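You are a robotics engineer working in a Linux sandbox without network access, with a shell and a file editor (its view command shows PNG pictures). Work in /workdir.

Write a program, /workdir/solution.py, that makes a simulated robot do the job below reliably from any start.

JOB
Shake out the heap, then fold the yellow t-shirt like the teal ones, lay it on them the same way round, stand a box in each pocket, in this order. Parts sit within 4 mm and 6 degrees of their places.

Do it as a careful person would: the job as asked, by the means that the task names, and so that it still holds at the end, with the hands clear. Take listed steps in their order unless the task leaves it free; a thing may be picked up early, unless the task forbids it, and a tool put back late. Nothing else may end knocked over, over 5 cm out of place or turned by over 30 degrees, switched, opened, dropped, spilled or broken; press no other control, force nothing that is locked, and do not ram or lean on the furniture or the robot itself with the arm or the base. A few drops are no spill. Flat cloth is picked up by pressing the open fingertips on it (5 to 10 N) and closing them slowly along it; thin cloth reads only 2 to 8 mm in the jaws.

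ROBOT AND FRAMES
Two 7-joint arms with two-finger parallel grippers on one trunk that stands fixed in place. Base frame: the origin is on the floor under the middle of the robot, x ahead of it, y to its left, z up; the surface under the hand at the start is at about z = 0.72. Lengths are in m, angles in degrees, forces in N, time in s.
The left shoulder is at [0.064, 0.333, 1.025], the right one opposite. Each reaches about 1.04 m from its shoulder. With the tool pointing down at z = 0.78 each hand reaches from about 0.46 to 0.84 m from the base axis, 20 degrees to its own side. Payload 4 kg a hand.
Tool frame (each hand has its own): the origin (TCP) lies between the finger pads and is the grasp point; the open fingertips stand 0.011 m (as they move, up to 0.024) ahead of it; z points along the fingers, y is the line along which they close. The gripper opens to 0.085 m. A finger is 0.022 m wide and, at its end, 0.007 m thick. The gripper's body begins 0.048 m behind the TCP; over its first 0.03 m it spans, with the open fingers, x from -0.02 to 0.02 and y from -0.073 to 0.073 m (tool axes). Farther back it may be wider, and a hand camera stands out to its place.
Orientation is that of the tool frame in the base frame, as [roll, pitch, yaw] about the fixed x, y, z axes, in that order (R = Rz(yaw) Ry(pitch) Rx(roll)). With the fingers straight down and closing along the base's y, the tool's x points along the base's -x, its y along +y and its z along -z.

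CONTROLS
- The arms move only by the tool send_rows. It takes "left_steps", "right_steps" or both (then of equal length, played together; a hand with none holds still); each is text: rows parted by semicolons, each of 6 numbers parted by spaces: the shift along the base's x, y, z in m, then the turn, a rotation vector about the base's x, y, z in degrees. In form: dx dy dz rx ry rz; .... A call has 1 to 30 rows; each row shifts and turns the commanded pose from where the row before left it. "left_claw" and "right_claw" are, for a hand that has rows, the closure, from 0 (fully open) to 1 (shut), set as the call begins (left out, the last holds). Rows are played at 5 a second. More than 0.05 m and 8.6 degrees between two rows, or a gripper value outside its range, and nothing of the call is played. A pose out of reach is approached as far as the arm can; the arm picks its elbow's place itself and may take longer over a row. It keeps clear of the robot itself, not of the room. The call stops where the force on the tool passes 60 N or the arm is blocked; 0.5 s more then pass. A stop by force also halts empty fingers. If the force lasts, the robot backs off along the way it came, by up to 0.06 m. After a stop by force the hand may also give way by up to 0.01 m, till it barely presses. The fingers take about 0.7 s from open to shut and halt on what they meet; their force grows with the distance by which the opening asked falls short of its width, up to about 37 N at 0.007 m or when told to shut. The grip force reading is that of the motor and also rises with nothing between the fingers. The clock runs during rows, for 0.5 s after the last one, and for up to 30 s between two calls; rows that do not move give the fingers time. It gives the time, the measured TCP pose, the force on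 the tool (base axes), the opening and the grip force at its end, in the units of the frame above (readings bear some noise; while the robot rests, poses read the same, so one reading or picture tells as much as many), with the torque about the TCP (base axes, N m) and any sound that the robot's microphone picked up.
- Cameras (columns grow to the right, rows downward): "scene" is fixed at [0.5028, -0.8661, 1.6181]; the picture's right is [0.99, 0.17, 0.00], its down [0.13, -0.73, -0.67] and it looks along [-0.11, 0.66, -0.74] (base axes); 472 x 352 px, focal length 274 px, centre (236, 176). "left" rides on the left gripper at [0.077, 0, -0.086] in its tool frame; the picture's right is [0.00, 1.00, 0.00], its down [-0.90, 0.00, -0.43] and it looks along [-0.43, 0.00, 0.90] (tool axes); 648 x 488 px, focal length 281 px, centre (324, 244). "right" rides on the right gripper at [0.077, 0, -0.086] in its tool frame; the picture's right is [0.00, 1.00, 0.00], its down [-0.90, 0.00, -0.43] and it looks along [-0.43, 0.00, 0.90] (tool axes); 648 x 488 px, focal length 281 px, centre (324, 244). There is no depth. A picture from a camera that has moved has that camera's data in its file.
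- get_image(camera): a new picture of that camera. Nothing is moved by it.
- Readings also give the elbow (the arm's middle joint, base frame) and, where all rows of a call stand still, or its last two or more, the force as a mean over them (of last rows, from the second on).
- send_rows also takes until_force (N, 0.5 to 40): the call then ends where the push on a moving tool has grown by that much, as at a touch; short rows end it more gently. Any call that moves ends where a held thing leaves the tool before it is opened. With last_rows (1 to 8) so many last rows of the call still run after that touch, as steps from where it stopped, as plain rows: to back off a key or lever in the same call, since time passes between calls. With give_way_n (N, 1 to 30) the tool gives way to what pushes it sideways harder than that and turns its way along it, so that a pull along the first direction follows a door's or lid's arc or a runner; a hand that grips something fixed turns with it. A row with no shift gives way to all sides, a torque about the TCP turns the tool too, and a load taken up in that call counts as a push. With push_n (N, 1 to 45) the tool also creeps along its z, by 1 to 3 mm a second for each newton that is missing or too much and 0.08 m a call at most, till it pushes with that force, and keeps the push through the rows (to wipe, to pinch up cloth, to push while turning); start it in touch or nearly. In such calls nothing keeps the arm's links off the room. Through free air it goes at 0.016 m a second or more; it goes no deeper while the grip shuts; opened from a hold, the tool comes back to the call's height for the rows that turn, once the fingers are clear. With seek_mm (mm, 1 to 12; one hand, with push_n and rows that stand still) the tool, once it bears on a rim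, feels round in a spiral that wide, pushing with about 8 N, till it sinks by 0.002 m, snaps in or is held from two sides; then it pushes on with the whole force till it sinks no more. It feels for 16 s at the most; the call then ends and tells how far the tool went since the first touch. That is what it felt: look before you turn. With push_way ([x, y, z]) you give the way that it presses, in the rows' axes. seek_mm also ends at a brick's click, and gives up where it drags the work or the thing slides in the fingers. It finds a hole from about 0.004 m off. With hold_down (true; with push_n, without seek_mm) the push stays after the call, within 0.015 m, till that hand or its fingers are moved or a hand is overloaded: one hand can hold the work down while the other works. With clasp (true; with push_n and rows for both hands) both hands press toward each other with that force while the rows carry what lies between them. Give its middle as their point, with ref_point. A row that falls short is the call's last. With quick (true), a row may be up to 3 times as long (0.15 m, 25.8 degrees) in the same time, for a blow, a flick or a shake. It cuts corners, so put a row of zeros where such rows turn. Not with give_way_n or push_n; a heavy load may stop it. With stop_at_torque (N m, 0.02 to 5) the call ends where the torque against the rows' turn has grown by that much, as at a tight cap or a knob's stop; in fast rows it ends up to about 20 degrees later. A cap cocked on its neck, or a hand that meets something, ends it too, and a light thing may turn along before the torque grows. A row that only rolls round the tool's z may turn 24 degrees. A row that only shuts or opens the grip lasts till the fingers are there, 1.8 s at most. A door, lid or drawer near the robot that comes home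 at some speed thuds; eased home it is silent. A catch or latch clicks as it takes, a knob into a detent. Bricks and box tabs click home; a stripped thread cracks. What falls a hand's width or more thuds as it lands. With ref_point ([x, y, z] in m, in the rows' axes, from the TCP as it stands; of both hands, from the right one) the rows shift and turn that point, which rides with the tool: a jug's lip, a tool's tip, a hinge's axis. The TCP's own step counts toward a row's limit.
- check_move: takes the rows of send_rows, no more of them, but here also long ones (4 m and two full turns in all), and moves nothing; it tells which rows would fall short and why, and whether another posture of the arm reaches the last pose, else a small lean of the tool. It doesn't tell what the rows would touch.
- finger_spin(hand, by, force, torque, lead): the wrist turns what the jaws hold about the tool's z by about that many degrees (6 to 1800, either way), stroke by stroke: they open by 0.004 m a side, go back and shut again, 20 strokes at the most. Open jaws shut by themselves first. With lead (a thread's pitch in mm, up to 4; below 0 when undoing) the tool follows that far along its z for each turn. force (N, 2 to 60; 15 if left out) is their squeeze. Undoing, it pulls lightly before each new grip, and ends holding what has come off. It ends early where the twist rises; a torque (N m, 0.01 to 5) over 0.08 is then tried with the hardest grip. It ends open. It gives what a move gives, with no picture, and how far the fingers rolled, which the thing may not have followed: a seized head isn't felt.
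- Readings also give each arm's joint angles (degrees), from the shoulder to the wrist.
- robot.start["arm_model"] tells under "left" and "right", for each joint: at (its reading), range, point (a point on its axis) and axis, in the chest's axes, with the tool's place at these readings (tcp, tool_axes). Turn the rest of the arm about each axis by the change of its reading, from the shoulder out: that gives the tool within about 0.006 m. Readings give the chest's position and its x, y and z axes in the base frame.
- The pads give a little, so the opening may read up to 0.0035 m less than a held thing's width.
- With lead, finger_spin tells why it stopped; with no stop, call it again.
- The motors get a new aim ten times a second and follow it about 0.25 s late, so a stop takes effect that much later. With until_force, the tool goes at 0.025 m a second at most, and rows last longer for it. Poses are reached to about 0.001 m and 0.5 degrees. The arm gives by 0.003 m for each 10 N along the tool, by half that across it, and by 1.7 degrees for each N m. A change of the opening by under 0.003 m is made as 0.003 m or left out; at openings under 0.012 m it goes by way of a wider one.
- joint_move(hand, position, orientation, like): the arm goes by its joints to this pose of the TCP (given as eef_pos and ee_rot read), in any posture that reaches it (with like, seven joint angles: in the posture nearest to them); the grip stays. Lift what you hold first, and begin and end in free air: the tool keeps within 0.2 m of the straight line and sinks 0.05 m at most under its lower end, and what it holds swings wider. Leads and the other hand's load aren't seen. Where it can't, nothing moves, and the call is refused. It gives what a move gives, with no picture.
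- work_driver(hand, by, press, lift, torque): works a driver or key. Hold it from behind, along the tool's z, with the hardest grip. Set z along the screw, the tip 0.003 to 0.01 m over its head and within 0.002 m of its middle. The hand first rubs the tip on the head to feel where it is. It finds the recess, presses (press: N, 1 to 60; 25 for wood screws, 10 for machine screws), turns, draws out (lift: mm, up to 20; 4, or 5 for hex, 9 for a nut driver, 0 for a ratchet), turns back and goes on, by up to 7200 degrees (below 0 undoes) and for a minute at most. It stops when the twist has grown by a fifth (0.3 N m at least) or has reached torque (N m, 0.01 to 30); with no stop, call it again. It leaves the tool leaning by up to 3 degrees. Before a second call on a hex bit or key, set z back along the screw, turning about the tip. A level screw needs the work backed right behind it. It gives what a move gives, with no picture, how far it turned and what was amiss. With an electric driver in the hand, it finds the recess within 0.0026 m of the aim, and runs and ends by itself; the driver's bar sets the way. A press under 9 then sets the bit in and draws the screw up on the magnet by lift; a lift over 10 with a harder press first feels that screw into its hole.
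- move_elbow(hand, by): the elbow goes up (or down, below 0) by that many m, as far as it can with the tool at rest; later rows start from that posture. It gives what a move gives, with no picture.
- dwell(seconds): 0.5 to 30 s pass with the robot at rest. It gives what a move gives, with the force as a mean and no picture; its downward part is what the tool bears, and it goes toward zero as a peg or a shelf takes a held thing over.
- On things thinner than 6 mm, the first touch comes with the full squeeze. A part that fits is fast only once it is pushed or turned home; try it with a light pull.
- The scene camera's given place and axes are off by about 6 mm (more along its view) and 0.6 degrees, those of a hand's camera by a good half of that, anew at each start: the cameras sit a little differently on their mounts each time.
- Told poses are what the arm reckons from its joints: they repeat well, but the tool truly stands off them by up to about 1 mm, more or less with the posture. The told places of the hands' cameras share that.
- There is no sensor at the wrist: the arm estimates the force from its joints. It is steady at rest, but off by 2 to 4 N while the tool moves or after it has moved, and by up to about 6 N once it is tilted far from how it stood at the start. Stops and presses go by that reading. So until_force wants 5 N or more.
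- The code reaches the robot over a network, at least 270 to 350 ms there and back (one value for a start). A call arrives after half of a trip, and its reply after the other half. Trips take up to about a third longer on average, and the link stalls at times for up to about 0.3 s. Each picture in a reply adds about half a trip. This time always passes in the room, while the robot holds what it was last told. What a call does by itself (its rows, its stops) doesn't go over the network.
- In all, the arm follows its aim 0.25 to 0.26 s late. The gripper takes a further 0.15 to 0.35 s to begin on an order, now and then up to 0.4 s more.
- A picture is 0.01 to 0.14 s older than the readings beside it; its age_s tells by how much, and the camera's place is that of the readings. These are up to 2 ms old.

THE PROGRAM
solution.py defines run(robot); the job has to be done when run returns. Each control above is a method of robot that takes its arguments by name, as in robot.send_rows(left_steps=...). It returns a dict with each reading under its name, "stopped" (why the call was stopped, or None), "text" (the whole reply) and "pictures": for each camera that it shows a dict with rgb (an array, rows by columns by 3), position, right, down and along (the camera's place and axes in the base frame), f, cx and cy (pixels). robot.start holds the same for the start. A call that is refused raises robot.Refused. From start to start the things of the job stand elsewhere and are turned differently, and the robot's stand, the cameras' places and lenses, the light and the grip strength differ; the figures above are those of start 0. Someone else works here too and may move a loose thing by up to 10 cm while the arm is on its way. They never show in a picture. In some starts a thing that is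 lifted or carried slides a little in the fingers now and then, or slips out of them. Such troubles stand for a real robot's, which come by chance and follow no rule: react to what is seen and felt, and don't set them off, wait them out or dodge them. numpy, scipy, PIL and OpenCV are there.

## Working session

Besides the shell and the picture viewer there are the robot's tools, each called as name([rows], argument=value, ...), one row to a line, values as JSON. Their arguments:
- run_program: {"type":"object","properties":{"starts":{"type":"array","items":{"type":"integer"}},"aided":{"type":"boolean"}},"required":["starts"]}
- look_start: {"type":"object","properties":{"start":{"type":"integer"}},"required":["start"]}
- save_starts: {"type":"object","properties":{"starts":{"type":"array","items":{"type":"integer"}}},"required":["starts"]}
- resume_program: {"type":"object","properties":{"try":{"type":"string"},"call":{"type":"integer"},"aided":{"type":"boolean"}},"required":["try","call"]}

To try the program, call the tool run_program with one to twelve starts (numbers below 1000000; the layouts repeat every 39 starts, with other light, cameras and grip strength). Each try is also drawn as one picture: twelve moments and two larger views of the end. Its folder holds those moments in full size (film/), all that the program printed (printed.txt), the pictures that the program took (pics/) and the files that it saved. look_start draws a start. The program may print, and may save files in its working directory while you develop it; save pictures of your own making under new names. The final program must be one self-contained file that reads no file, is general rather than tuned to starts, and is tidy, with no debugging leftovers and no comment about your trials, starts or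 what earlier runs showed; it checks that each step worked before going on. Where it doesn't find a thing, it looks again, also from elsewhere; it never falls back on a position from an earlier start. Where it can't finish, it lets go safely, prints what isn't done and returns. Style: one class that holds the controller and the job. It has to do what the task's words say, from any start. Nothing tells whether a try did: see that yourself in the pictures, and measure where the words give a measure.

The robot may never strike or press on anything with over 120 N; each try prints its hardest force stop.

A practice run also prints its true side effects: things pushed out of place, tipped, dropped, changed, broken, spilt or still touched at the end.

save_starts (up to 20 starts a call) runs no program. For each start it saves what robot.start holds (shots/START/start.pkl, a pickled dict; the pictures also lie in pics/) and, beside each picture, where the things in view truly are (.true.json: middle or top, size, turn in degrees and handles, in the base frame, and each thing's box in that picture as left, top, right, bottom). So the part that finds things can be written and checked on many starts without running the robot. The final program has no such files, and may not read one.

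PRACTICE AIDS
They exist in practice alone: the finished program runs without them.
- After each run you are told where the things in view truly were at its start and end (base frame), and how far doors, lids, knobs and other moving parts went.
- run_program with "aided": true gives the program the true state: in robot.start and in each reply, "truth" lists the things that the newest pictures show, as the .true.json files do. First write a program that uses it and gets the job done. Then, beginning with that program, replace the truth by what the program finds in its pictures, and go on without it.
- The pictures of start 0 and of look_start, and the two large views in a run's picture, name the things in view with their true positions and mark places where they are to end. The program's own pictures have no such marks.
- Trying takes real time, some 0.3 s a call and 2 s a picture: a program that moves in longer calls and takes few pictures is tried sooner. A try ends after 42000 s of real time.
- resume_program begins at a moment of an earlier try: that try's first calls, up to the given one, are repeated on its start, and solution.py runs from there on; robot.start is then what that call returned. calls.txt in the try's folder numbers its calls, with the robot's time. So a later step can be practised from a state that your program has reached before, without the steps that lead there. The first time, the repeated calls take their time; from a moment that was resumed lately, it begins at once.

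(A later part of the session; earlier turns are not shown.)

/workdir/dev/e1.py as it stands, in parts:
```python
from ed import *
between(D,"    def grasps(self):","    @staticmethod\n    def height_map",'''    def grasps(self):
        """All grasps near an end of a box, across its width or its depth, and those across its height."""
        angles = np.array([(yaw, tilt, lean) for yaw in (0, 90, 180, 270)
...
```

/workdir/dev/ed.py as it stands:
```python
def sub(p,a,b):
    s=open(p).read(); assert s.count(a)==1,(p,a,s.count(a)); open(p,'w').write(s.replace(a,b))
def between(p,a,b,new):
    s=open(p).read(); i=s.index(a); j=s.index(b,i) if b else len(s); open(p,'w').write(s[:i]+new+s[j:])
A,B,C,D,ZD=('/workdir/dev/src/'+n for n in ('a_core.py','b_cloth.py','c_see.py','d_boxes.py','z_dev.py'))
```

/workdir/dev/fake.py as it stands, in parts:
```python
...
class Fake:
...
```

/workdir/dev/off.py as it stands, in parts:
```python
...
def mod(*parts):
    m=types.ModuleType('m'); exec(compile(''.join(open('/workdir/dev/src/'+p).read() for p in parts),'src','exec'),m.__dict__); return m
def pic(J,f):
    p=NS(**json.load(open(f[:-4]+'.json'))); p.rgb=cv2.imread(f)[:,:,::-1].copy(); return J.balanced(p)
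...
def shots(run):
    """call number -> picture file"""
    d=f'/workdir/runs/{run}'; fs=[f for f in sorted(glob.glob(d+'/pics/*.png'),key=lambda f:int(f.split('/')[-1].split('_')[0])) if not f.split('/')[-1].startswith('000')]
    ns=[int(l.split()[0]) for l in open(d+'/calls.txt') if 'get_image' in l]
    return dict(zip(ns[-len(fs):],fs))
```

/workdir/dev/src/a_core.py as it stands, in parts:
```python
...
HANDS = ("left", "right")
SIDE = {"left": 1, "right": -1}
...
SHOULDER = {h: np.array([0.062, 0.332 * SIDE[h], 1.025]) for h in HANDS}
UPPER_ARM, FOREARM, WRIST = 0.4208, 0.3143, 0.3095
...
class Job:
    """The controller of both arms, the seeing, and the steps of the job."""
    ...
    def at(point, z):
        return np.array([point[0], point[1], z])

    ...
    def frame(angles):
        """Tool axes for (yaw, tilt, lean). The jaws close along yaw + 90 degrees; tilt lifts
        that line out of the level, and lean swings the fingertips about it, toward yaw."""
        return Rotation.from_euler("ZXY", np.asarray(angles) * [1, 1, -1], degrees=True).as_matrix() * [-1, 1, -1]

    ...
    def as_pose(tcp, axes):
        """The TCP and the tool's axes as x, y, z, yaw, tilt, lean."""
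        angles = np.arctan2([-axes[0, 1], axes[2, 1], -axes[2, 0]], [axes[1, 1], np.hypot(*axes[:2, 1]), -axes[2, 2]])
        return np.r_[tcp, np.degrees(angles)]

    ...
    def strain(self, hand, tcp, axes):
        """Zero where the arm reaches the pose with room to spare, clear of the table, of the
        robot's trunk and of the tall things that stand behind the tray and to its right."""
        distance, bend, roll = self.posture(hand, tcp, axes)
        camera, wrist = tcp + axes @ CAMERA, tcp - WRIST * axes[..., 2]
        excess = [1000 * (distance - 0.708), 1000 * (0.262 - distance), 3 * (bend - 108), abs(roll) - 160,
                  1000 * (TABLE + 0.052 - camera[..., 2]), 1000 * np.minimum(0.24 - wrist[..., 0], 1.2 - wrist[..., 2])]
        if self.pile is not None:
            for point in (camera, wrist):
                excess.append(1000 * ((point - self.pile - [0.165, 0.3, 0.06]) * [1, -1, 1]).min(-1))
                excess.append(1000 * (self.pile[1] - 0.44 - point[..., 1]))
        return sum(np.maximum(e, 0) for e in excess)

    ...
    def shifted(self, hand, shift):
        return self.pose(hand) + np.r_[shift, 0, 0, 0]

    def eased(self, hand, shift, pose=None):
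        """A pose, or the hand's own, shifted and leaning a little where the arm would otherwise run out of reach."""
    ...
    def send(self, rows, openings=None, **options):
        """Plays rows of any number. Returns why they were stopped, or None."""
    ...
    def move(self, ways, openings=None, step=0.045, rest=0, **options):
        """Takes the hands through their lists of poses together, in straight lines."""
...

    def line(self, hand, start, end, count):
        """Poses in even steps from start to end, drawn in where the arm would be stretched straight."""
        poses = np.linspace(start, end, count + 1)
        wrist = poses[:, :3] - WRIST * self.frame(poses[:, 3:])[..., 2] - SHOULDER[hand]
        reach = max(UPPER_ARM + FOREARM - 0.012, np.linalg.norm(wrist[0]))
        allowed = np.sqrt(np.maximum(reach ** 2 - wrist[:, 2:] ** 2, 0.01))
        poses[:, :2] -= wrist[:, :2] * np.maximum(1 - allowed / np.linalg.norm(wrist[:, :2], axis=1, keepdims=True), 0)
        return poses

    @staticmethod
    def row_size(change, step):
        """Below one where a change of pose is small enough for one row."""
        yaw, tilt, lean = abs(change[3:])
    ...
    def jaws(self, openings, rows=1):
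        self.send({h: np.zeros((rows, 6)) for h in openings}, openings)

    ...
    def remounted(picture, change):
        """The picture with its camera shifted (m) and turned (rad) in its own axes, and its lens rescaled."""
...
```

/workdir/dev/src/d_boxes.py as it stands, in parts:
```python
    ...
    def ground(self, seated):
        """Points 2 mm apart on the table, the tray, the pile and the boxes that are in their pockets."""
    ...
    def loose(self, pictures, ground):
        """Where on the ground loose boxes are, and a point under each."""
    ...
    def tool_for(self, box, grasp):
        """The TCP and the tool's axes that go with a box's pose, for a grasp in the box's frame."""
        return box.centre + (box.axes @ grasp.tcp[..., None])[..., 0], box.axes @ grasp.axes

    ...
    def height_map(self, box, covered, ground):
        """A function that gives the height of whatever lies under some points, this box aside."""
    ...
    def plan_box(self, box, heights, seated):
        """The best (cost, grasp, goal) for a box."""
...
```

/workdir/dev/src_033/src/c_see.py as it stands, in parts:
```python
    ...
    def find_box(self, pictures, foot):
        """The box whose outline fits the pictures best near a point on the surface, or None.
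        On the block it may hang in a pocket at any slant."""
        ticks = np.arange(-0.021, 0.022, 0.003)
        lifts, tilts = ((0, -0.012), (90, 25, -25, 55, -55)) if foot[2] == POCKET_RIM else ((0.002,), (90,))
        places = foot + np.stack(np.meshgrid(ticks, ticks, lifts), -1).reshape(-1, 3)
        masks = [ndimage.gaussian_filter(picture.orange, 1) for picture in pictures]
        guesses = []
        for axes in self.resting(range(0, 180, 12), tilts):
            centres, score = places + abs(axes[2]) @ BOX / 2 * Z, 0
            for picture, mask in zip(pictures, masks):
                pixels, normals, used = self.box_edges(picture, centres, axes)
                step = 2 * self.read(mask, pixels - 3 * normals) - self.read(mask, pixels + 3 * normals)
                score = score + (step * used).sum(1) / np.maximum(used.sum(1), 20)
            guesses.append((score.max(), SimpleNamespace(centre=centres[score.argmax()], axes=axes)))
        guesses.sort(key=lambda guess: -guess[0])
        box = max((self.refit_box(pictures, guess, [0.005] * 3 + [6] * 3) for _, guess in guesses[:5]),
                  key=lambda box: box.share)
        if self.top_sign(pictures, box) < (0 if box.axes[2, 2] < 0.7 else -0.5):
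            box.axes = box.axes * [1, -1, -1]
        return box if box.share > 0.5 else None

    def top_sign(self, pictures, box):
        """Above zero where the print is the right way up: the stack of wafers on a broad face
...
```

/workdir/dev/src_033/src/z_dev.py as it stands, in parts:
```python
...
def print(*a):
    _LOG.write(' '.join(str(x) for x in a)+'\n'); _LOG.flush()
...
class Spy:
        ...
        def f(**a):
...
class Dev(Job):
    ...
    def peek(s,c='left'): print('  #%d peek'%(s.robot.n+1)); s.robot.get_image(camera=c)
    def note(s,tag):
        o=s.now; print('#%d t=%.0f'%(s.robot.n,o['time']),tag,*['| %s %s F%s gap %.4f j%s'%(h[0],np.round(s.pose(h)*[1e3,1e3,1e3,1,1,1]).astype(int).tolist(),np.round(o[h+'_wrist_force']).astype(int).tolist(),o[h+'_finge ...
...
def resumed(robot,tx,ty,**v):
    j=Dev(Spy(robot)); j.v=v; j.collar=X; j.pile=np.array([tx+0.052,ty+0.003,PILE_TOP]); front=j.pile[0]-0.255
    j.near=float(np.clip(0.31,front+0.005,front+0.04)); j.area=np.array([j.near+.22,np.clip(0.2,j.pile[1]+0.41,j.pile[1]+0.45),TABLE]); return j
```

```bash
cd /workdir; grep -v "rim\|sits\|pic \|calib\|reset\|pockets" runs/034_start13/log.txt | sed 's/| [lr] \[.*//' | cut -c1-200 | sed -n '28,60p'; echo; for s in 5 7 10 12 18 21 24 30 34 6 31; do echo "== $s"; grep -v "rim\|sits\|pic \|calib\|reset\|pockets \|held\|hover\|above\|^box\|real\|pile\|end" runs/034_start$s/log.txt | cut -c1-170 | head -5; done
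```

```text
box [ 0.261 -0.519  0.738] tilt 87 share 0.95 err [-0.2  0.   0.8] yaw 0 truetilt 90 cost 898 None 0.048 [255, -534, 750, 70, 1, 9] [368, -615, 767, 30, 0, -78]
  #191 !! ['right hand out of reach, approached as far as the arm can']  [-25, 18, 15, 80, -5, 83, 5] [-127, -27, -58, 145, -38, 58, 65]
box [ 0.261 -0.519  0.737] tilt 88 share 0.94 err [-0.  -0.2  0.5] yaw 0 truetilt 90 cost 1185 None 0.048 [255, -534, 750, 69, 0, 10] [368, -615, 767, 30, 0, -78]
  #211 !! ['right hand out of reach, approached as far as the arm can']  [-25, 18, 15, 80, -5, 83, 5] [-96, -2, -35, 145, -30, 34, 49]
box [ 0.456 -0.426  0.756] tilt 1 share 0.93 err [ 0.4 -0.6 -0.7] yaw 0 truetilt 0 cost 9 3 0.048 [456, -425, 782, -178, 1, 0] [355, -270, 779, 180, 0, 0]
#221 t=517 hover [0.3 0.4 1. ] 1.00 
#227 t=526 held [-1.4  0.3  1.3] [1. 2. 1.] 0.80 err [-1.2  0.4  1.6] tilt 3/1 
#230 t=532 held [ 0.2 -0.4 -0.6] [-0. -0.  1.] 0.77 err [-0.5  0.1  1.6] tilt 0/2 
#233 t=538 held [-0.3  0.6 -0.6] [-0. -2. -0.] 0.67 err [-0.5  0.5  0.9] tilt 2/3 
#233 t=538 above 0.0002 off 0.0013 turn 2 0.67 
  #255 !! ['right hand out of reach, approached as far as the arm can']  [-25, 18, 15, 80, -5, 83, 5] [-82, 4, -41, 145, -43, 39, 140]
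box [ 0.261 -0.519  0.737] tilt 88 share 0.95 err [-0.3 -0.   0.1] yaw 0 truetilt 90 cost 964 None 0.048 [255, -534, 749, 69, 1, 11] [368, -615, 767, 30, 0, -78]
box [ 0.261 -0.519  0.738] tilt 88 share 0.89 err [-0.3 -0.1  0.9] yaw 0 truetilt 90 cost 900 None 0.048 [255, -534, 750, 70, 2, 10] [368, -615, 767, 30, 0, -78]
box [ 0.261 -0.519  0.737] tilt 88 share 0.99 err [-0.1  0.1  0.1] yaw 0 truetilt 90 cost 900 None 0.048 [255, -534, 749, 70, 1, 11] [368, -615, 767, 30, 0, -78]
  #313 !! ['right hand out of reach, approached as far as the arm can']  [-25, 18, 15, 80, -5, 83, 5] [-102, -9, -46, 145, -21, 41, 62]
  #316 !! ['right hand out of reach, approached as far as the arm can']  [-25, 18, 15, 80, -5, 83, 5] [-66, 18, -98, 145, 44, 30, -45]
box [ 0.261 -0.519  0.737] tilt 88 share 1.00 err [ 0.1 -0.2 -0.1] yaw 0 truetilt 90 cost 1187 None 0.048 [255, -534, 749, 70, 0, 10] [368, -615, 767, 30, 0, -78]
box [ 0.261 -0.519  0.738] tilt 89 share 0.90 err [-0.3  0.1  0.9] yaw 0 truetilt 90 cost 899 None 0.048 [255, -534, 750, 70, 2, 11] [368, -615, 767, 30, 0, -78]
  #340 !! ['right hand out of reach, approached as far as the arm can']  [-25, 18, 15, 80, -5, 83, 5] [-119, -28, -56, 145, -38, 57, 50]
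box [ 0.261 -0.519  0.737] tilt 89 share 0.95 err [-0.1  0.   0.1] yaw 0 truetilt 90 cost 1230 None 0.048 [255, -534, 749, 69, 0, 11] [368, -615, 767, 30, 0, -78]
box [ 0.261 -0.519  0.737] tilt 87 share 1.00 err [-0.4  0.1  0.4] yaw 0 truetilt 90 cost 900 None 0.048 [255, -534, 750, 70, 2, 10] [368, -615, 767, 30, 0, -78]
  #379 !! ['right hand out of reach, approached as far as the arm can']  [-25, 18, 15, 80, -5, 83, 5] [-116, -28, -56, 145, -37, 57, 55]
  #395 !! ['right hand out of reach, approached as far as the arm can']  [-25, 18, 15, 80, -5, 83, 5] [-24, 9, -41, 145, 36, 48, -130]
box [ 0.262 -0.519  0.736] tilt 90 share 0.91 err [ 0.6 -0.1 -0.7] yaw 0 truetilt 90 cost 1696 None 0.048 [256, -533, 748, 69, -1, 7] [368, -615, 766, 30, 0, -84]
box [ 0.261 -0.519  0.738] tilt 89 share 0.97 err [-0.2 -0.2  0.8] yaw 0 truetilt 90 cost 899 None 0.048 [256, -535, 750, 70, 2, 12] [368, -615, 767, 30, 0, -78]
  #421 !! ['right hand out of reach, approached as far as the arm can']  [-25, 18, 15, 80, -5, 83, 5] [-17, 14, -39, 145, 40, 52, -143]
box [ 0.261 -0.519  0.737] tilt 89 share 0.92 err [ 0.4 -0.  -0.2] yaw 0 truetilt 90 cost 1311 None 0.048 [256, -534, 749, 70, 0, 12] [368, -615, 767, 30, 0, -78]
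box [ 0.261 -0.519  0.737] tilt 89 share 0.90 err [-0.   0.1  0.2] yaw 0 truetilt 90 cost 1153 None 0.048 [255, -534, 749, 70, 1, 12] [368, -614, 767, 30, 0, -78]
  #453 !! ['right hand out of reach, approached as far as the arm can']  [-25, 18, 15, 80, -5, 83, 5] [-116, -18, -55, 145, -27, 47, 76]
box [ 0.261 -0.519  0.737] tilt 87 share 0.97 err [-0.  -0.4  0.5] yaw 0 truetilt 90 cost 1079 None 0.048 [255, -534, 750, 70, 0, 10] [368, -615, 767, 30, 0, -78]
  #494 !! ['right hand out of reach, approached as far as the arm can']  [-25, 18, 15, 80, -5, 83, 5] [-56, 6, -1, 145, -42, 47, 127]
  #497 !! ['right hand out of reach, approached as far as the arm can']  [-25, 18, 15, 80, -5, 83, 5] [-18, 15, -42, 145, 32, 57, -138]
box [ 0.261 -0.519  0.737] tilt 91 share 0.87 err [-0.1  0.4  0.3] yaw 0 truetilt 90 cost 1181 None 0.048 [255, -534, 749, 70, 1, 13] [368, -615, 767, 30, 0, -78]

== 5
BOXES
== 7
  #99 !! ['right hand out of reach, approached as far as the arm can']  [-20, 12, 6, 88, -2, 80, 2] [-23, 2, -47, 145, 37, 33, -78]
  #117 !! ['right hand out of reach, approached as far as the arm can']  [-20, 12, 6, 88, -2, 80, 2] [-22, -1, -62, 145, 26, 32, -65]
  #212 !! ['right hand out of reach, approached as far as the arm can']  [-20, 12, 6, 88, -2, 80, 2] [-18, -5, -50, 145, 14, 31, -23]
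  #237 !! ['right hand out of reach, approached as far as the arm can']  [-20, 12, 6, 88, -2, 80, 2] [-91, 26, -86, 145, 76, 39, -77]
  #240 !! ['right hand out of reach, approached as far as the arm can']  [-20, 12, 6, 88, -2, 80, 2] [-19, 2, -46, 145, 37, 34, -82]
== 10
BOXES
== 12
  #116 !! ['right hand out of reach, approached as far as the arm can']  [-48, 20, -17, 78, 6, 83, -5] [-87, 22, -65, 145, -47, 15, 105]
  #255 !! ['right hand out of reach, approached as far as the arm can']  [-48, 20, -17, 78, 6, 83, -5] [-98, 33, -86, 145, 84, 20, -48]
BOXES
== 18
BOXES
== 21
BOXES
== 24
BOXES
== 30
  #26 !! ['right hand out of reach, approached as far as the arm can']  [-62, 20, -45, 83, 14, 83, -14] [27, -2, 3, 146, 29, 32, -48]
the box is no longer where it was
  #89 !! ['right hand out of reach, approached as far as the arm can']  [-62, 20, -45, 83, 14, 83, -14] [-68, 28, -106, 145, 53, 51, -75]
  #133 !! ['right hand out of reach, approached as far as the arm can']  [-61, 20, -45, 83, 14, 83, -13] [-22, -1, -43, 145, 28, 30, -42]
  #220 !! ['right hand out of reach, approached as far as the arm can']  [-61, 20, -44, 83, 14, 83, -13] [-72, 23, -106, 145, 49, 46, -76]
== 34
  #215 !! ['right hand out of reach, approached as far as the arm can']  [-46, 19, -15, 79, 5, 83, -5] [-91, 30, -86, 145, 85, 36, -114]
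BOXES
== 6
  #27 !! ['right hand out of reach, approached as far as the arm can']  [-36, 13, -15, 88, 3, 80, -3] [-2, 4, -39, 145, 38, 40, -113]
  #64 !! ['right hand out of reach, approached as far as the arm can']  [-36, 13, -15, 88, 3, 80, -3] [28, 1, -1, 146, 31, 37, -100]
  #101 !! ['right hand out of reach, approached as far as the arm can']  [-36, 13, -15, 88, 3, 80, -3] [8, 6, -36, 145, 36, 44, -109]
  #118 !! ['right hand out of reach, approached as far as the arm can']  [-36, 13, -15, 88, 3, 80, -3] [44, 0, -11, 145, 27, 38, -106]
  #147 !! ['right hand out of reach, approached as far as the arm can']  [-36, 13, -15, 88, 3, 80, -3] [45, 2, 12, 145, 31, 39, -106]
== 31
  #27 !! ['right hand out of reach, approached as far as the arm can']  [-39, 13, -17, 88, 4, 80, -3] [-2, 4, -38, 145, 38, 40, -112]
  #64 !! ['right hand out of reach, approached as far as the arm can']  [-39, 13, -17, 88, 4, 80, -3] [28, 1, 0, 146, 31, 36, -100]
  #101 !! ['right hand out of reach, approached as far as the arm can']  [-38, 13, -17, 88, 4, 80, -3] [11, 6, -34, 145, 36, 44, -110]
  #118 !! ['right hand out of reach, approached as far as the arm can']  [-38, 12, -17, 88, 4, 80, -3] [45, 0, -10, 146, 27, 38, -105]
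  #147 !! ['right hand out of reach, approached as far as the arm can']  [-38, 13, -17, 88, 4, 80, -3] [28, 3, -7, 145, 32, 40, -108]
```

```bash
cd /workdir/dev; cat off.py | head -40; ls /workdir/runs/034_start13/pics | tail -14; grep "calib" /workdir/runs/034_start13/log.txt | cut -c1-200; grep pockets /workdir/runs/034_start13/log.txt | tail -2 | cut -c1-100
```

```text
import sys,types,json,glob,cv2,numpy as np
from types import SimpleNamespace as NS
def mod(*parts):
    m=types.ModuleType('m'); exec(compile(''.join(open('/workdir/dev/src/'+p).read() for p in parts),'src','exec'),m.__dict__); return m
def pic(J,f):
    p=NS(**json.load(open(f[:-4]+'.json'))); p.rgb=cv2.imread(f)[:,:,::-1].copy(); return J.balanced(p)
def things(s): return json.load(open(f'/workdir/shots/{s%39}/pics/000_scene.true.json'))['things']
def tray(s): return np.array([t for t in things(s) if t['name']=='prize tray'][0]['centre'])
def canvas(J,p,c,half=0.3,res=0.002):
    pts,col=J.top_view(p,np.array(c,float),half,res); im=np.clip(col*200,0,255).astype('u1')[::-1,::-1,::-1].copy(); n=im.shape[0]
    return im,lambda q:(int(round(n-1-(q[1]-c[1]+half)/res)),int(round(n-1-(q[0]-c[0]+half)/res)))
def grid(ims,k):
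    z=ims[0]*0; ims=ims+[z]*(-len(ims)%k); cv2.imwrite('/workdir/dev/a.png',np.vstack([np.hstack(ims[i:i+k]) for i in range(0,len(ims),k)]))
def shots(run):
    """call number -> picture file"""
    d=f'/workdir/runs/{run}'; fs=[f for f in sorted(glob.glob(d+'/pics/*.png'),key=lambda f:int(f.split('/')[-1].split('_')[0])) if not f.split('/')[-1].startswith('000')]
    ns=[int(l.split()[0]) for l in open(d+'/calls.txt') if 'get_image' in l]
    return dict(zip(ns[-len(fs):],fs))
605_right.json
605_right.png
607_right.json
607_right.png
609_right.json
609_right.png
611_right.json
611_right.png
615_right.json
615_right.png
618_right.json
618_right.png
620_right.json
620_right.png
#14 t=38 calib right [  0.2976  -0.2302   0.7451 -90.1262] [-0.0013, 0.0011, -0.0009, 0.0047, -0.0031, -0.0018, 0.001] 0.92
#22 t=59 calib left [  0.2971  -0.2311   0.7451 -90.0503] [0.0003, 0.0017, 0.0014, 0.0035, 0.0015, 0.0031, -0.0047] 0.92
#525 t=1378 pockets [-0.0003 -0.0005 -0.0001 -0.0368] 0.75
#546 t=1442 pockets [0.     0.0003 0.0001 0.021 ] 0.76
```

```bash
cd /workdir/dev; cat > t14.py <<'E'
from fake import *
m=mod('a_core.py','b_cloth.py','c_see.py','d_boxes.py')
X,Y,Z=np.eye(3)
r=Fake(13); J=m.Job(r); J.note=lambda *a:0
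J.collar=X; J.block=J.first_block=np.array([.2976,-.2302,.7451,-90.1]); J.pile=J.at(J.block[:3]+.22*X,m.PILE_TOP)
S=shots('034_start13'); ns=sorted(S)[-9:]
mt=np.array([-0.0013, 0.0011, -0.0009, 0.0047, -0.0031, -0.0018, 0.001])
P=[J.remounted(pic(J,S[n]),mt) for n in ns]
print([p.position.round(2) for p in P])
seated=np.array([1,1,1,1,0],bool); g=J.ground(seated)
c1,feet=J.loose(P[:6],g); c2,f2=J.loose(P[6:],g); box=J.find_box(P[6:],f2[0]); print(box.centre,box.axes.round(2))
own=(abs((g+0.02*Z-box.centre)@box.axes)<m.BOX/2+.006).all(-1)
im=np.dstack([c1,c2,own]).astype('u1')*255
i,j=np.round((box.centre-g[0,0])[:2]/.002).astype(int)
cv2.imwrite('a.png',np.hstack([cv2.resize(im[max(i-45,0):i+45,j-45:j+45][::-1,::-1],(488,488),interpolation=0)]+[cv2.resize(p.rgb[:,:,::-1],(648,488)) for p in P[6:8]]))
for cov in (c1|c2,c1&c2,c1&False):
    h=J.height_map(box,cov,g); cost,grasp,goal=J.plan_box(box,h,seated); print(cost,[np.round(J.as_pose(*J.tool_for(b,grasp))*[1e3,1e3,1e3,1,1,1]).astype(int).tolist() for b in (box,goal)])
E
python3 t14.py
```

```text
[array([ 0.34, -0.17,  0.99]), array([ 0.33, -0.29,  0.99]), array([ 0.37, -0.53,  1.18]), array([ 0.59, -0.55,  1.18]), array([ 0.59, -0.36,  1.18]), array([ 0.39, -0.38,  1.18]), array([ 0.23, -0.42,  0.99]), array([ 0.32, -0.49,  0.99]), array([ 0.23, -0.6 ,  0.99])]
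[ 0.2609418  -0.5186591   0.73713911] [[-0.94 -0.04 -0.35]
 [ 0.35 -0.01 -0.94]
 [ 0.03 -1.    0.02]]
899.2273287800299 [[256, -534, 749, 70, 2, 11], [368, -614, 767, 30, 0, -78]]
899.305516669958 [[256, -534, 749, 70, 2, 11], [368, -614, 767, 30, 0, -78]]
899.8478034025845 [[256, -534, 749, 70, 2, 11], [368, -614, 767, 30, 0, -78]]
```

View /workdir/dev/a.png

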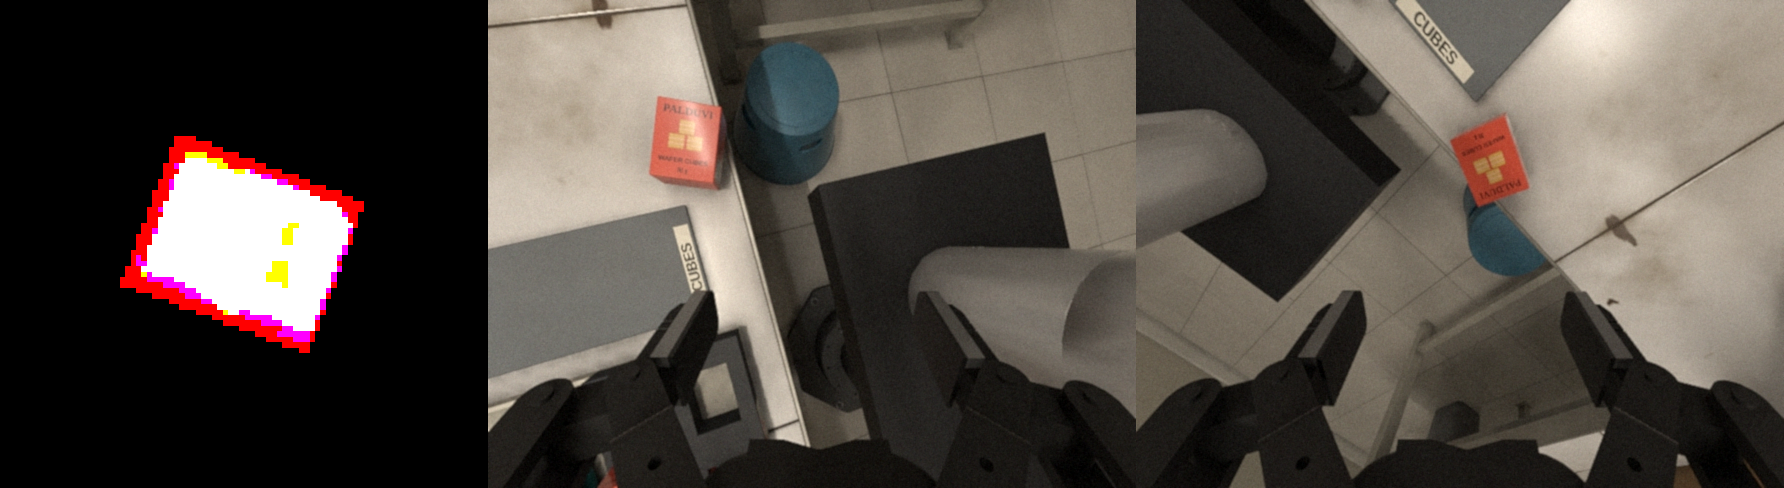

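```bash
cd /workdir/dev; cat > e2.py <<'E'
from ed import *
sub(C,"""            box.axes = box.axes * [1, -1, -1]
        return box if""","""            box.axes = box.axes * [1, -1, -1]
        if box.axes[2, 1] < box.axes[2, 0]:    # front and back are alike: name them as `resting` does
            box.axes = box.axes * [-1, -1, 1]
        return box if""")
sub(A,"1000 * np.minimum(0.24 - wrist[..., 0], 1.2 - wrist[..., 2])]","1000 * ([0.24, 0.52, 1.2] - abs(wrist)).min(-1)]")
between(A,"    def line(self, hand, start, end, count):","    @staticmethod\n    def row_size",'''    def line(self, hand, start, end, count):
        """Poses in even steps from start to end, bent where the arm would be stretched straight or folded shut."""
        poses = np.linspace(start, end, count + 1)
        wrist = poses[:, :3] - WRIST * self.frame(poses[:, 3:])[..., 2] - SHOULDER[hand]
        ends = np.linalg.norm(wrist[[0, -1]], axis=1)
        limits = min(0.265, *ends), max(UPPER_ARM + FOREARM - 0.012, ends[0])
        least, most = (np.sqrt(np.maximum(limit ** 2 - wrist[:, 2:] ** 2, 0)) for limit in limits)
        out = np.linalg.norm(wrist[:, :2], axis=1, keepdims=True)
        poses[:, :2] += wrist[:, :2] * (np.clip(out, least, np.maximum(most, 0.1)) / out - 1)
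        return poses

''')
E
python3 e2.py; python3 t14.py | tail -3; grep -v "press\|pinched\|stretch\|hanging\|calib\|reset\|peek" /workdir/runs/033_start12/log.txt | sed 's/| [lr] \[.*//' | cut -c1-190 | sed -n 3,22p; sed -n 52,64p /workdir/runs/033_start12/calls.txt | cut -c1-200
```

```text
231.37579542212316 [[255, -536, 748, -110, -2, -23], [391, -570, 748, -150, 0, -24]]
230.517499475494 [[255, -536, 748, -110, -2, -23], [391, -570, 748, -150, 0, -24]]
230.92506540004936 [[255, -536, 748, -110, -2, -23], [391, -570, 748, -150, 0, -24]]
  #4 pic right open 0.21 top 0.831 mid [0.75, 0.55, 0.752] size [0.09  0.223] neck [0.767, 0.636, 0.725]
#4 t=17 pile [ 0.565 -0.226  0.766] 0.0 0.214 0.180
  #6 pic right open 0.21 top 0.831 mid [0.75, 0.55, 0.752] size [0.09  0.223] neck [0.767, 0.636, 0.725]
  #8 pic right open 0.21 top 0.831 mid [0.75, 0.55, 0.752] size [0.09  0.223] neck [0.767, 0.636, 0.725]
  #10 pic right open 0.21 top 0.831 mid [0.75, 0.55, 0.752] size [0.09  0.223] neck [0.767, 0.636, 0.725]
  #12 pic right open 0.21 top 0.831 mid [0.75, 0.55, 0.752] size [0.09  0.223] neck [0.767, 0.636, 0.725]
  #14 pic right open 0.21 top 0.831 mid [0.75, 0.55, 0.752] size [0.09  0.223] neck [0.767, 0.636, 0.725]
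  #17 pic left open 0.21 top 0.831 mid [0.75, 0.55, 0.752] size [0.09  0.223] neck [0.767, 0.636, 0.725]
  #19 pic left open 0.21 top 0.831 mid [0.75, 0.55, 0.752] size [0.09  0.223] neck [0.767, 0.636, 0.725]
  #21 pic left open 0.21 top 0.831 mid [0.75, 0.55, 0.752] size [0.09  0.223] neck [0.767, 0.636, 0.725]
  #24 pic left open 0.21 top 0.831 mid [0.75, 0.55, 0.752] size [0.09  0.223] neck [0.767, 0.636, 0.725]
  #26 pic left open 0.21 top 0.831 mid [0.75, 0.55, 0.752] size [0.09  0.223] neck [0.767, 0.636, 0.725]
#26 t=67 state [] area=0.028 up=None 
  #36 pic left open 0.42 top 0.758 mid [0.507, 0.174, 0.732] size [0.033 0.418] neck [0.584, 0.195, 0.722]
#36 t=97 state ['drag'] area=0.059 up=None 
  #49 pic left open 0.72 top 0.754 mid [0.51, 0.193, 0.727] size [0.479 0.262] neck [0.644, 0.194, 0.722]
#49 t=134 state ['drag', 'ends'] area=0.104 up=False neck=0.0011 miss=0.009 skew=0.00 cover=0.759 reach=-0.253 0.236
  #61 pic left open 0.37 top 0.785 mid [0.429, 0.003, 0.74] size [0.382 0.112] neck [0.46, 0.185, 0.722] [[0.428, -0.21, 0.751], [0.512, 0.163, 0.722], [0.407, 0.202, 0.735], [0.396, -0.22, 
  #63 pic left open 0.37 top 0.785 mid [0.429, 0.003, 0.74] size [0.382 0.112] neck [0.46, 0.185, 0.722] [[0.428, -0.21, 0.751], [0.512, 0.163, 0.722], [0.407, 0.202, 0.735], [0.396, -0.22, 
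#63 t=172 state ['drag', 'ends', 'hem'] area=0.053 up=None 
52 145.6 s send_rows
53 148.7 s send_rows
54 151.0 s send_rows
55 152.1 s send_rows
56 155.7 s send_rows
57 162.0 s send_rows
58 163.7 s send_rows
59 165.8 s send_rows
60 169.1 s send_rows
61 169.5 s get_image
62 171.7 s send_rows
63 172.1 s get_image
64 175.3 s send_rows
```

```bash
cd /workdir/dev; cat > src/x10.py <<'E'
def run(robot):
    j=resumed(robot,.51,-.23)
    j.note('start'); j.peek('right')
    for s in ((-.025,0,.004),(0,0,.03),(0,0,.04),(0,0,.05)):
        st=j.move({h:[j.eased(h,np.array(s))] for h in HANDS},step=.03); j.note(f'{s} {st}'); j.peek('right')
    j.peek('scene')
    j.jaws(dict.fromkeys(HANDS,.085),rows=3); j.note('wide'); j.peek('right'); j.peek('scene')
E
./mk.sh a_core.py b_cloth.py c_see.py d_boxes.py z_dev.py x10.py
```

```text
(no output)
```

resume_program(try="033_start12", call=58, aided=true)

```text
start 12: the program ran to its end; ended at 176 s after 13 calls; force stops 0; side effects: prize tee is still touched; picture: runs/035_start12/film.png
truly, at the start (base frame, m): yellow t-shirt middle [0.75, 0.55, 0.752], its own corners (two of the hem, then the upper outer ends) [[0.76, 0.471, 0.721], [0.747, 0.543, 0.721], [0.845, 0.606, 0.721], [0.677, 0.49, 0.721]], the middle of its top edge [0.767, 0.636, 0.725], 21% lying open; wafer cube box middle [0.374, -0.425, 0.757], turned -92.0 degrees; wafer cube box middle [0.44, -0.425, 0.757], turned -90.0 degrees; wafer cube box middle [0.505, -0.4, 0.757], turned 142.0 degrees; wafer cube box middle [0.478, -0.525, 0.737], turned -26.0 degrees; wafer cube box middle [0.577, -0.408, 0.757], turned -49.0 degrees; folded teal t-shirt middle [0.567, -0.228, 0.755], turned -90.0 degrees; cubes board middle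 [0.5, -0.425, 0.723], turned -90.0 degrees; folded teal t-shirt middle [0.57, -0.232, 0.734], turned -90.0 degrees; prize tray middle [0.51, -0.23, 0.733], turned -90.0 degrees; near empty carton flap middle [0.829, -0.135, 1.004], turned to 212.0 degrees (shut 0.0, open 190.0); pandan wafer multipack middle [0.851, -0.459, 0.889], turned 87.0 degrees
truly, at the end (base frame, m): yellow t-shirt middle [0.445, 0.179, 0.75], its own corners (two of the hem, then the upper outer ends) [[0.275, 0.008, 0.866], [0.285, 0.341, 0.876], [0.51, 0.356, 0.721], [0.519, 0.023, 0.721]], the middle of its top edge [0.637, 0.18, 0.722], 80% lying open; wafer cube box middle [0.374, -0.425, 0.757], turned -92.0 degrees; wafer cube box middle [0.44, -0.425, 0.757], turned -90.0 degrees; wafer cube box middle [0.505, -0.4, 0.757], turned 142.0 degrees; wafer cube box middle [0.478, -0.525, 0.737], turned -26.0 degrees; wafer cube box middle [0.577, -0.408, 0.757], turned -49.0 degrees; barcode reader middle [0.39, 0.59, 0.742], turned -30.0 degrees; prize tray middle [0.51, -0.23, 0.733], turned -90.0 degrees; folded teal t-shirt middle [0.567, -0.228, 0.755], turned -90.0 degrees; folded teal t-shirt middle [0.57, -0.232, 0.734], turned -90.0 degrees
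truly, parts that move: near empty carton flap turns from 0 (shut) to 190 (open) degrees: 212 at the start, 212 to 212 on the way, 212 at the end
```

```bash
cd /workdir/dev; cut -c1-250 /workdir/runs/035_start12/log.txt | grep -v "pic "; python3 - <<'E'
import cv2,glob,numpy as np
fs=sorted(glob.glob('/workdir/runs/035_start12/pics/*right.png'),key=lambda f:int(f.split('/')[-1].split('_')[0]))[-6:]
ims=[cv2.imread(f)[150:488,100:550] for f in fs]
cv2.imwrite('a.png',np.vstack([np.hstack(ims[:3]),np.hstack(ims[3:])]))
E
```

```text
#0 t=164 start | l [350, 328, 756, -90, 0, 0] F[1, 1, 2] gap 0.0300 j[-3, 10, -100, 10] | r [350, 20, 754, 90, 0, 0] F[1, 0, 0] gap 0.0304 j[23, -28, -116, 35]
  #1 peek
#2 t=165 (-0.025, 0, 0.004) None | l [325, 329, 760, -90, 0, 0] F[1, 2, 1] gap 0.0300 j[-2, 9, -100, 7] | r [326, 20, 758, 90, 0, 0] F[1, 0, 0] gap 0.0300 j[23, -28, -117, 34]
  #3 peek
#4 t=167 (0, 0, 0.03) None | l [325, 329, 790, -90, 0, 0] F[1, 0, 0] gap 0.0300 j[-6, 11, -102, 15] | r [325, 20, 788, 90, 0, 0] F[-1, 0, 0] gap 0.0300 j[26, -26, -119, 38]
  #5 peek
#6 t=169 (0, 0, 0.04) None | l [325, 329, 830, -90, 0, 0] F[-1, 2, 1] gap 0.0300 j[-10, 8, -98, 25] | r [326, 21, 828, 90, 0, 0] F[-1, -1, -1] gap 0.0300 j[28, -23, -121, 44]
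  #7 peek
#8 t=171 (0, 0, 0.05) None | l [326, 329, 881, -90, 0, 0] F[0, 2, 1] gap 0.0300 j[-12, 4, -94, 37] | r [326, 21, 878, 90, 0, 0] F[0, 0, 0] gap 0.0300 j[31, -20, -124, 52]
  #9 peek
  #10 peek
#11 t=175 wide
  #12 peek
  #13 peek
```

View /workdir/dev/a.png

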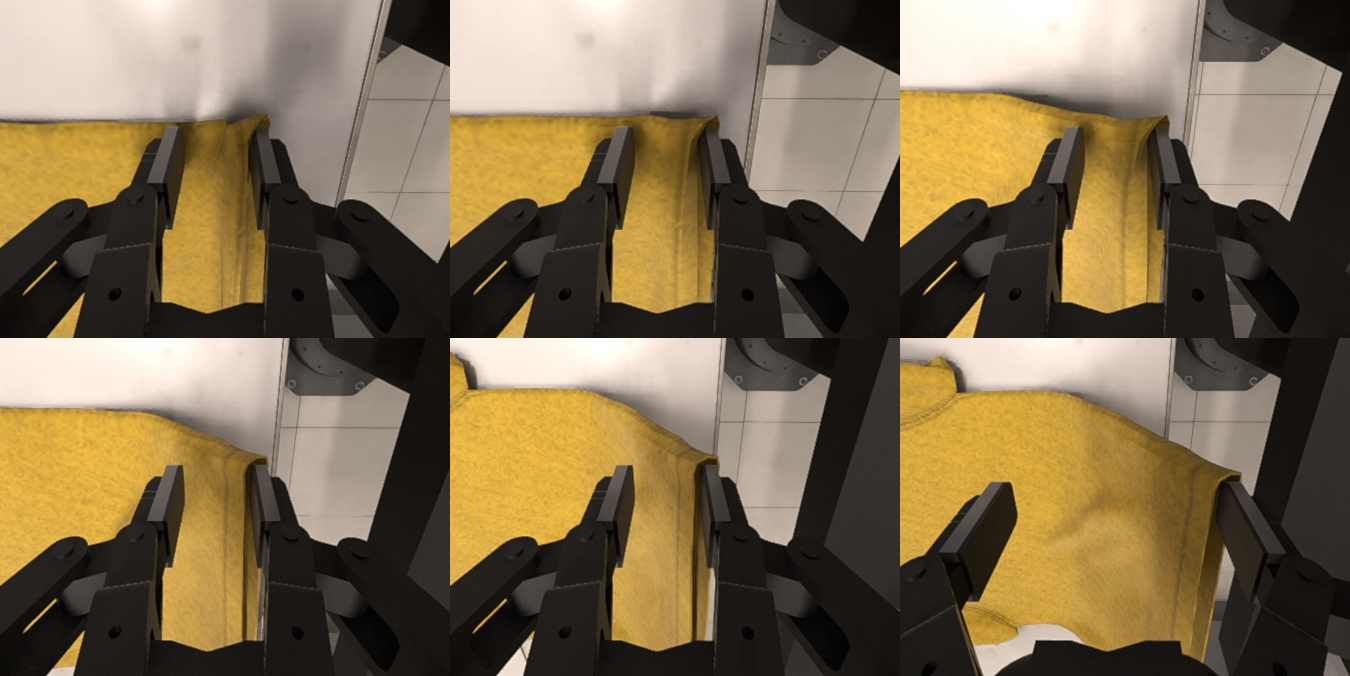

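```bash
cd /workdir/dev; cat > src/x10.py <<'E'
def run(robot):
    j=resumed(robot,.51,-.23)
    def corners(tag):
        j.peek('right'); T=[t for t in j.robot.truth if t['name'].startswith('yellow')]; print('>>',tag,T[0]['corners'][:2])
    j.move({h:[j.eased(h,np.array(s)) for s in ((-.025,0,.004),(-.025,0,.08))] for h in HANDS},step=.03); corners('risen')
    j.send(dict.fromkeys(HANDS,np.outer([1,0,-1,0,1,0,-1,0,0],[0,0,.08,0,0,0])),quick=True); corners('flick z')
    j.send(dict.fromkeys(HANDS,np.outer([1,0,-1,0,-1,0,1,0,0],[0,0,0,0,0,25])),quick=True); corners('roll')
    j.jaws(dict.fromkeys(HANDS,0)); j.jaws(dict.fromkeys(HANDS,.05)); corners('reclose')
    j.move({h:[j.shifted(h,-.088*Z)] for h in HANDS},step=.02); j.note('down'); j.move({h:[j.shifted(h,.1*Z)] for h in HANDS}); corners('tap')
    for k in range(3):
        j.move({h:[j.shifted(h,np.array([.05,0,.1]))] for h in HANDS}); corners('higher')
E
./mk.sh a_core.py b_cloth.py c_see.py d_boxes.py z_dev.py x10.py
```

```text
(no output)
```

resume_program(try="033_start12", call=58, aided=true)

```text
start 12: the program ran to its end; ended at 190 s after 18 calls; force stops 0; side effects: prize tee is still touched; picture: runs/036_start12/film.png
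truly, at the start (base frame, m): yellow t-shirt middle [0.75, 0.55, 0.752], its own corners (two of the hem, then the upper outer ends) [[0.76, 0.471, 0.721], [0.747, 0.543, 0.721], [0.845, 0.606, 0.721], [0.677, 0.49, 0.721]], the middle of its top edge [0.767, 0.636, 0.725], 21% lying open; wafer cube box middle [0.374, -0.425, 0.757], turned -92.0 degrees; wafer cube box middle [0.44, -0.425, 0.757], turned -90.0 degrees; wafer cube box middle [0.505, -0.4, 0.757], turned 142.0 degrees; wafer cube box middle [0.478, -0.525, 0.737], turned -26.0 degrees; wafer cube box middle [0.577, -0.408, 0.757], turned -49.0 degrees; folded teal t-shirt middle [0.567, -0.228, 0.755], turned -90.0 degrees; cubes board middle [0.5, -0.425, 0.723], turned -90.0 degrees; folded teal t-shirt middle [0.57, -0.232, 0.734], turned -90.0 degrees; prize tray middle [0.51, -0.23, 0.733], turned -90.0 degrees; near empty carton flap middle [0.829, -0.135, 1.004], turned to 212.0 degrees (shut 0.0, open 190.0); pandan wafer multipack middle [0.851, -0.459, 0.889], turned 87.0 degrees
truly, at the end (base frame, m): yellow t-shirt middle [0.446, 0.177, 0.895], its own corners (two of the hem, then the upper outer ends) [[0.442, 0.008, 1.126], [0.454, 0.34, 1.128], [0.409, 0.347, 0.769], [0.399, 0.015, 0.762]], the middle of its top edge [0.486, 0.178, 0.722], 15% lying open; wafer cube box middle [0.374, -0.425, 0.757], turned -92.0 degrees; wafer cube box middle [0.44, -0.425, 0.757], turned -90.0 degrees; wafer cube box middle [0.505, -0.4, 0.757], turned 142.0 degrees; wafer cube box middle [0.478, -0.525, 0.737], turned -26.0 degrees; wafer cube box middle [0.577, -0.408, 0.757], turned -49.0 degrees; near empty carton flap middle [0.829, -0.135, 1.004], turned to 212.0 degrees (shut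 0.0, open 190.0)
truly, parts that move: near empty carton flap turns from 0 (shut) to 190 (open) degrees: 212 at the start, 212 to 212 on the way, 212 at the end
```

```bash
cd /workdir/dev; grep ">>\|!!\|down" /workdir/runs/036_start12/log.txt | cut -c1-220
```

```text
>> risen [[0.63, -0.015, 0.727], [0.662, 0.334, 0.725]]
>> flick z [[0.566, -0.014, 0.726], [0.598, 0.334, 0.724]]
>> roll [[0.564, -0.015, 0.726], [0.598, 0.335, 0.724]]
>> reclose [[0.564, -0.015, 0.726], [0.598, 0.335, 0.724]]
#10 t=180 down | l [325, 329, 748, -90, 0, 0] F[0, 1, 2] gap 0.0505 j[-2, 13, -103, 5] | r [326, 20, 745, 90, 0, 0] F[0, 0, 2] gap 0.0505 j[23, -31, -114, 33]
>> tap [[0.564, -0.015, 0.726], [0.598, 0.335, 0.724]]
>> higher [[0.564, -0.015, 0.726], [0.598, 0.335, 0.724]]
>> higher [[0.529, -0.014, 0.726], [0.554, 0.343, 0.722]]
>> higher [[0.477, 0.357, 0.771], [0.418, 0.382, 0.783]]
```

```bash
cd /workdir/dev; cat > src/x10.py <<'E'
def run(robot):
    j=resumed(robot,.51,-.23)
    j.move({h:[j.eased(h,np.array(s)*[1,SIDE[h],1]) for s in ((-.01,-.015,.004),(-.025,-.025,.03),(-.025,-.025,.12))] for h in HANDS},step=.03); j.peek('right'); j.peek('scene')
E
./mk.sh a_core.py b_cloth.py c_see.py d_boxes.py z_dev.py x10.py
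```

```text
(no output)
```

resume_program(try="033_start12", call=58, aided=true)

```text
start 12: the program ran to its end; ended at 168 s after 3 calls; force stops 0; side effects: none; picture: runs/037_start12/film.png
truly, at the start (base frame, m): yellow t-shirt middle [0.75, 0.55, 0.752], its own corners (two of the hem, then the upper outer ends) [[0.76, 0.471, 0.721], [0.747, 0.543, 0.721], [0.845, 0.606, 0.721], [0.677, 0.49, 0.721]], the middle of its top edge [0.767, 0.636, 0.725], 21% lying open; wafer cube box middle [0.374, -0.425, 0.757], turned -92.0 degrees; wafer cube box middle [0.44, -0.425, 0.757], turned -90.0 degrees; wafer cube box middle [0.505, -0.4, 0.757], turned 142.0 degrees; wafer cube box middle [0.478, -0.525, 0.737], turned -26.0 degrees; wafer cube box middle [0.577, -0.408, 0.757], turned -49.0 degrees; folded teal t-shirt middle [0.567, -0.228, 0.755], turned -90.0 degrees; cubes board middle [0.5, -0.425, 0.723], turned -90.0 degrees; folded teal t-shirt middle [0.57, -0.232, 0.734], turned -90.0 degrees; prize tray middle [0.51, -0.23, 0.733], turned -90.0 degrees; near empty carton flap middle [0.829, -0.135, 1.004], turned to 212.0 degrees (shut 0.0, open 190.0); pandan wafer multipack middle [0.851, -0.459, 0.889], turned 87.0 degrees
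truly, at the end (base frame, m): yellow t-shirt middle [0.538, 0.176, 0.725], its own corners (two of the hem, then the upper outer ends) [[0.312, 0.015, 0.73], [0.318, 0.331, 0.733], [0.612, 0.35, 0.721], [0.616, 0.018, 0.721]], the middle of its top edge [0.739, 0.176, 0.722], 92% lying open; wafer cube box middle [0.374, -0.425, 0.757], turned -92.0 degrees; wafer cube box middle [0.44, -0.425, 0.757], turned -90.0 degrees; wafer cube box middle [0.505, -0.4, 0.757], turned 142.0 degrees; wafer cube box middle [0.478, -0.525, 0.737], turned -26.0 degrees; wafer cube box middle [0.577, -0.408, 0.757], turned -49.0 degrees; barcode reader middle [0.39, 0.59, 0.742], turned -30.0 degrees; prize tray middle [0.51, -0.23, 0.733], turned -90.0 degrees; folded teal t-shirt middle [0.567, -0.228, 0.755], turned -90.0 degrees; folded teal t-shirt middle [0.57, -0.232, 0.734], turned -90.0 degrees
truly, parts that move: near empty carton flap turns from 0 (shut) to 190 (open) degrees: 212 at the start, 212 to 212 on the way, 212 at the end
```

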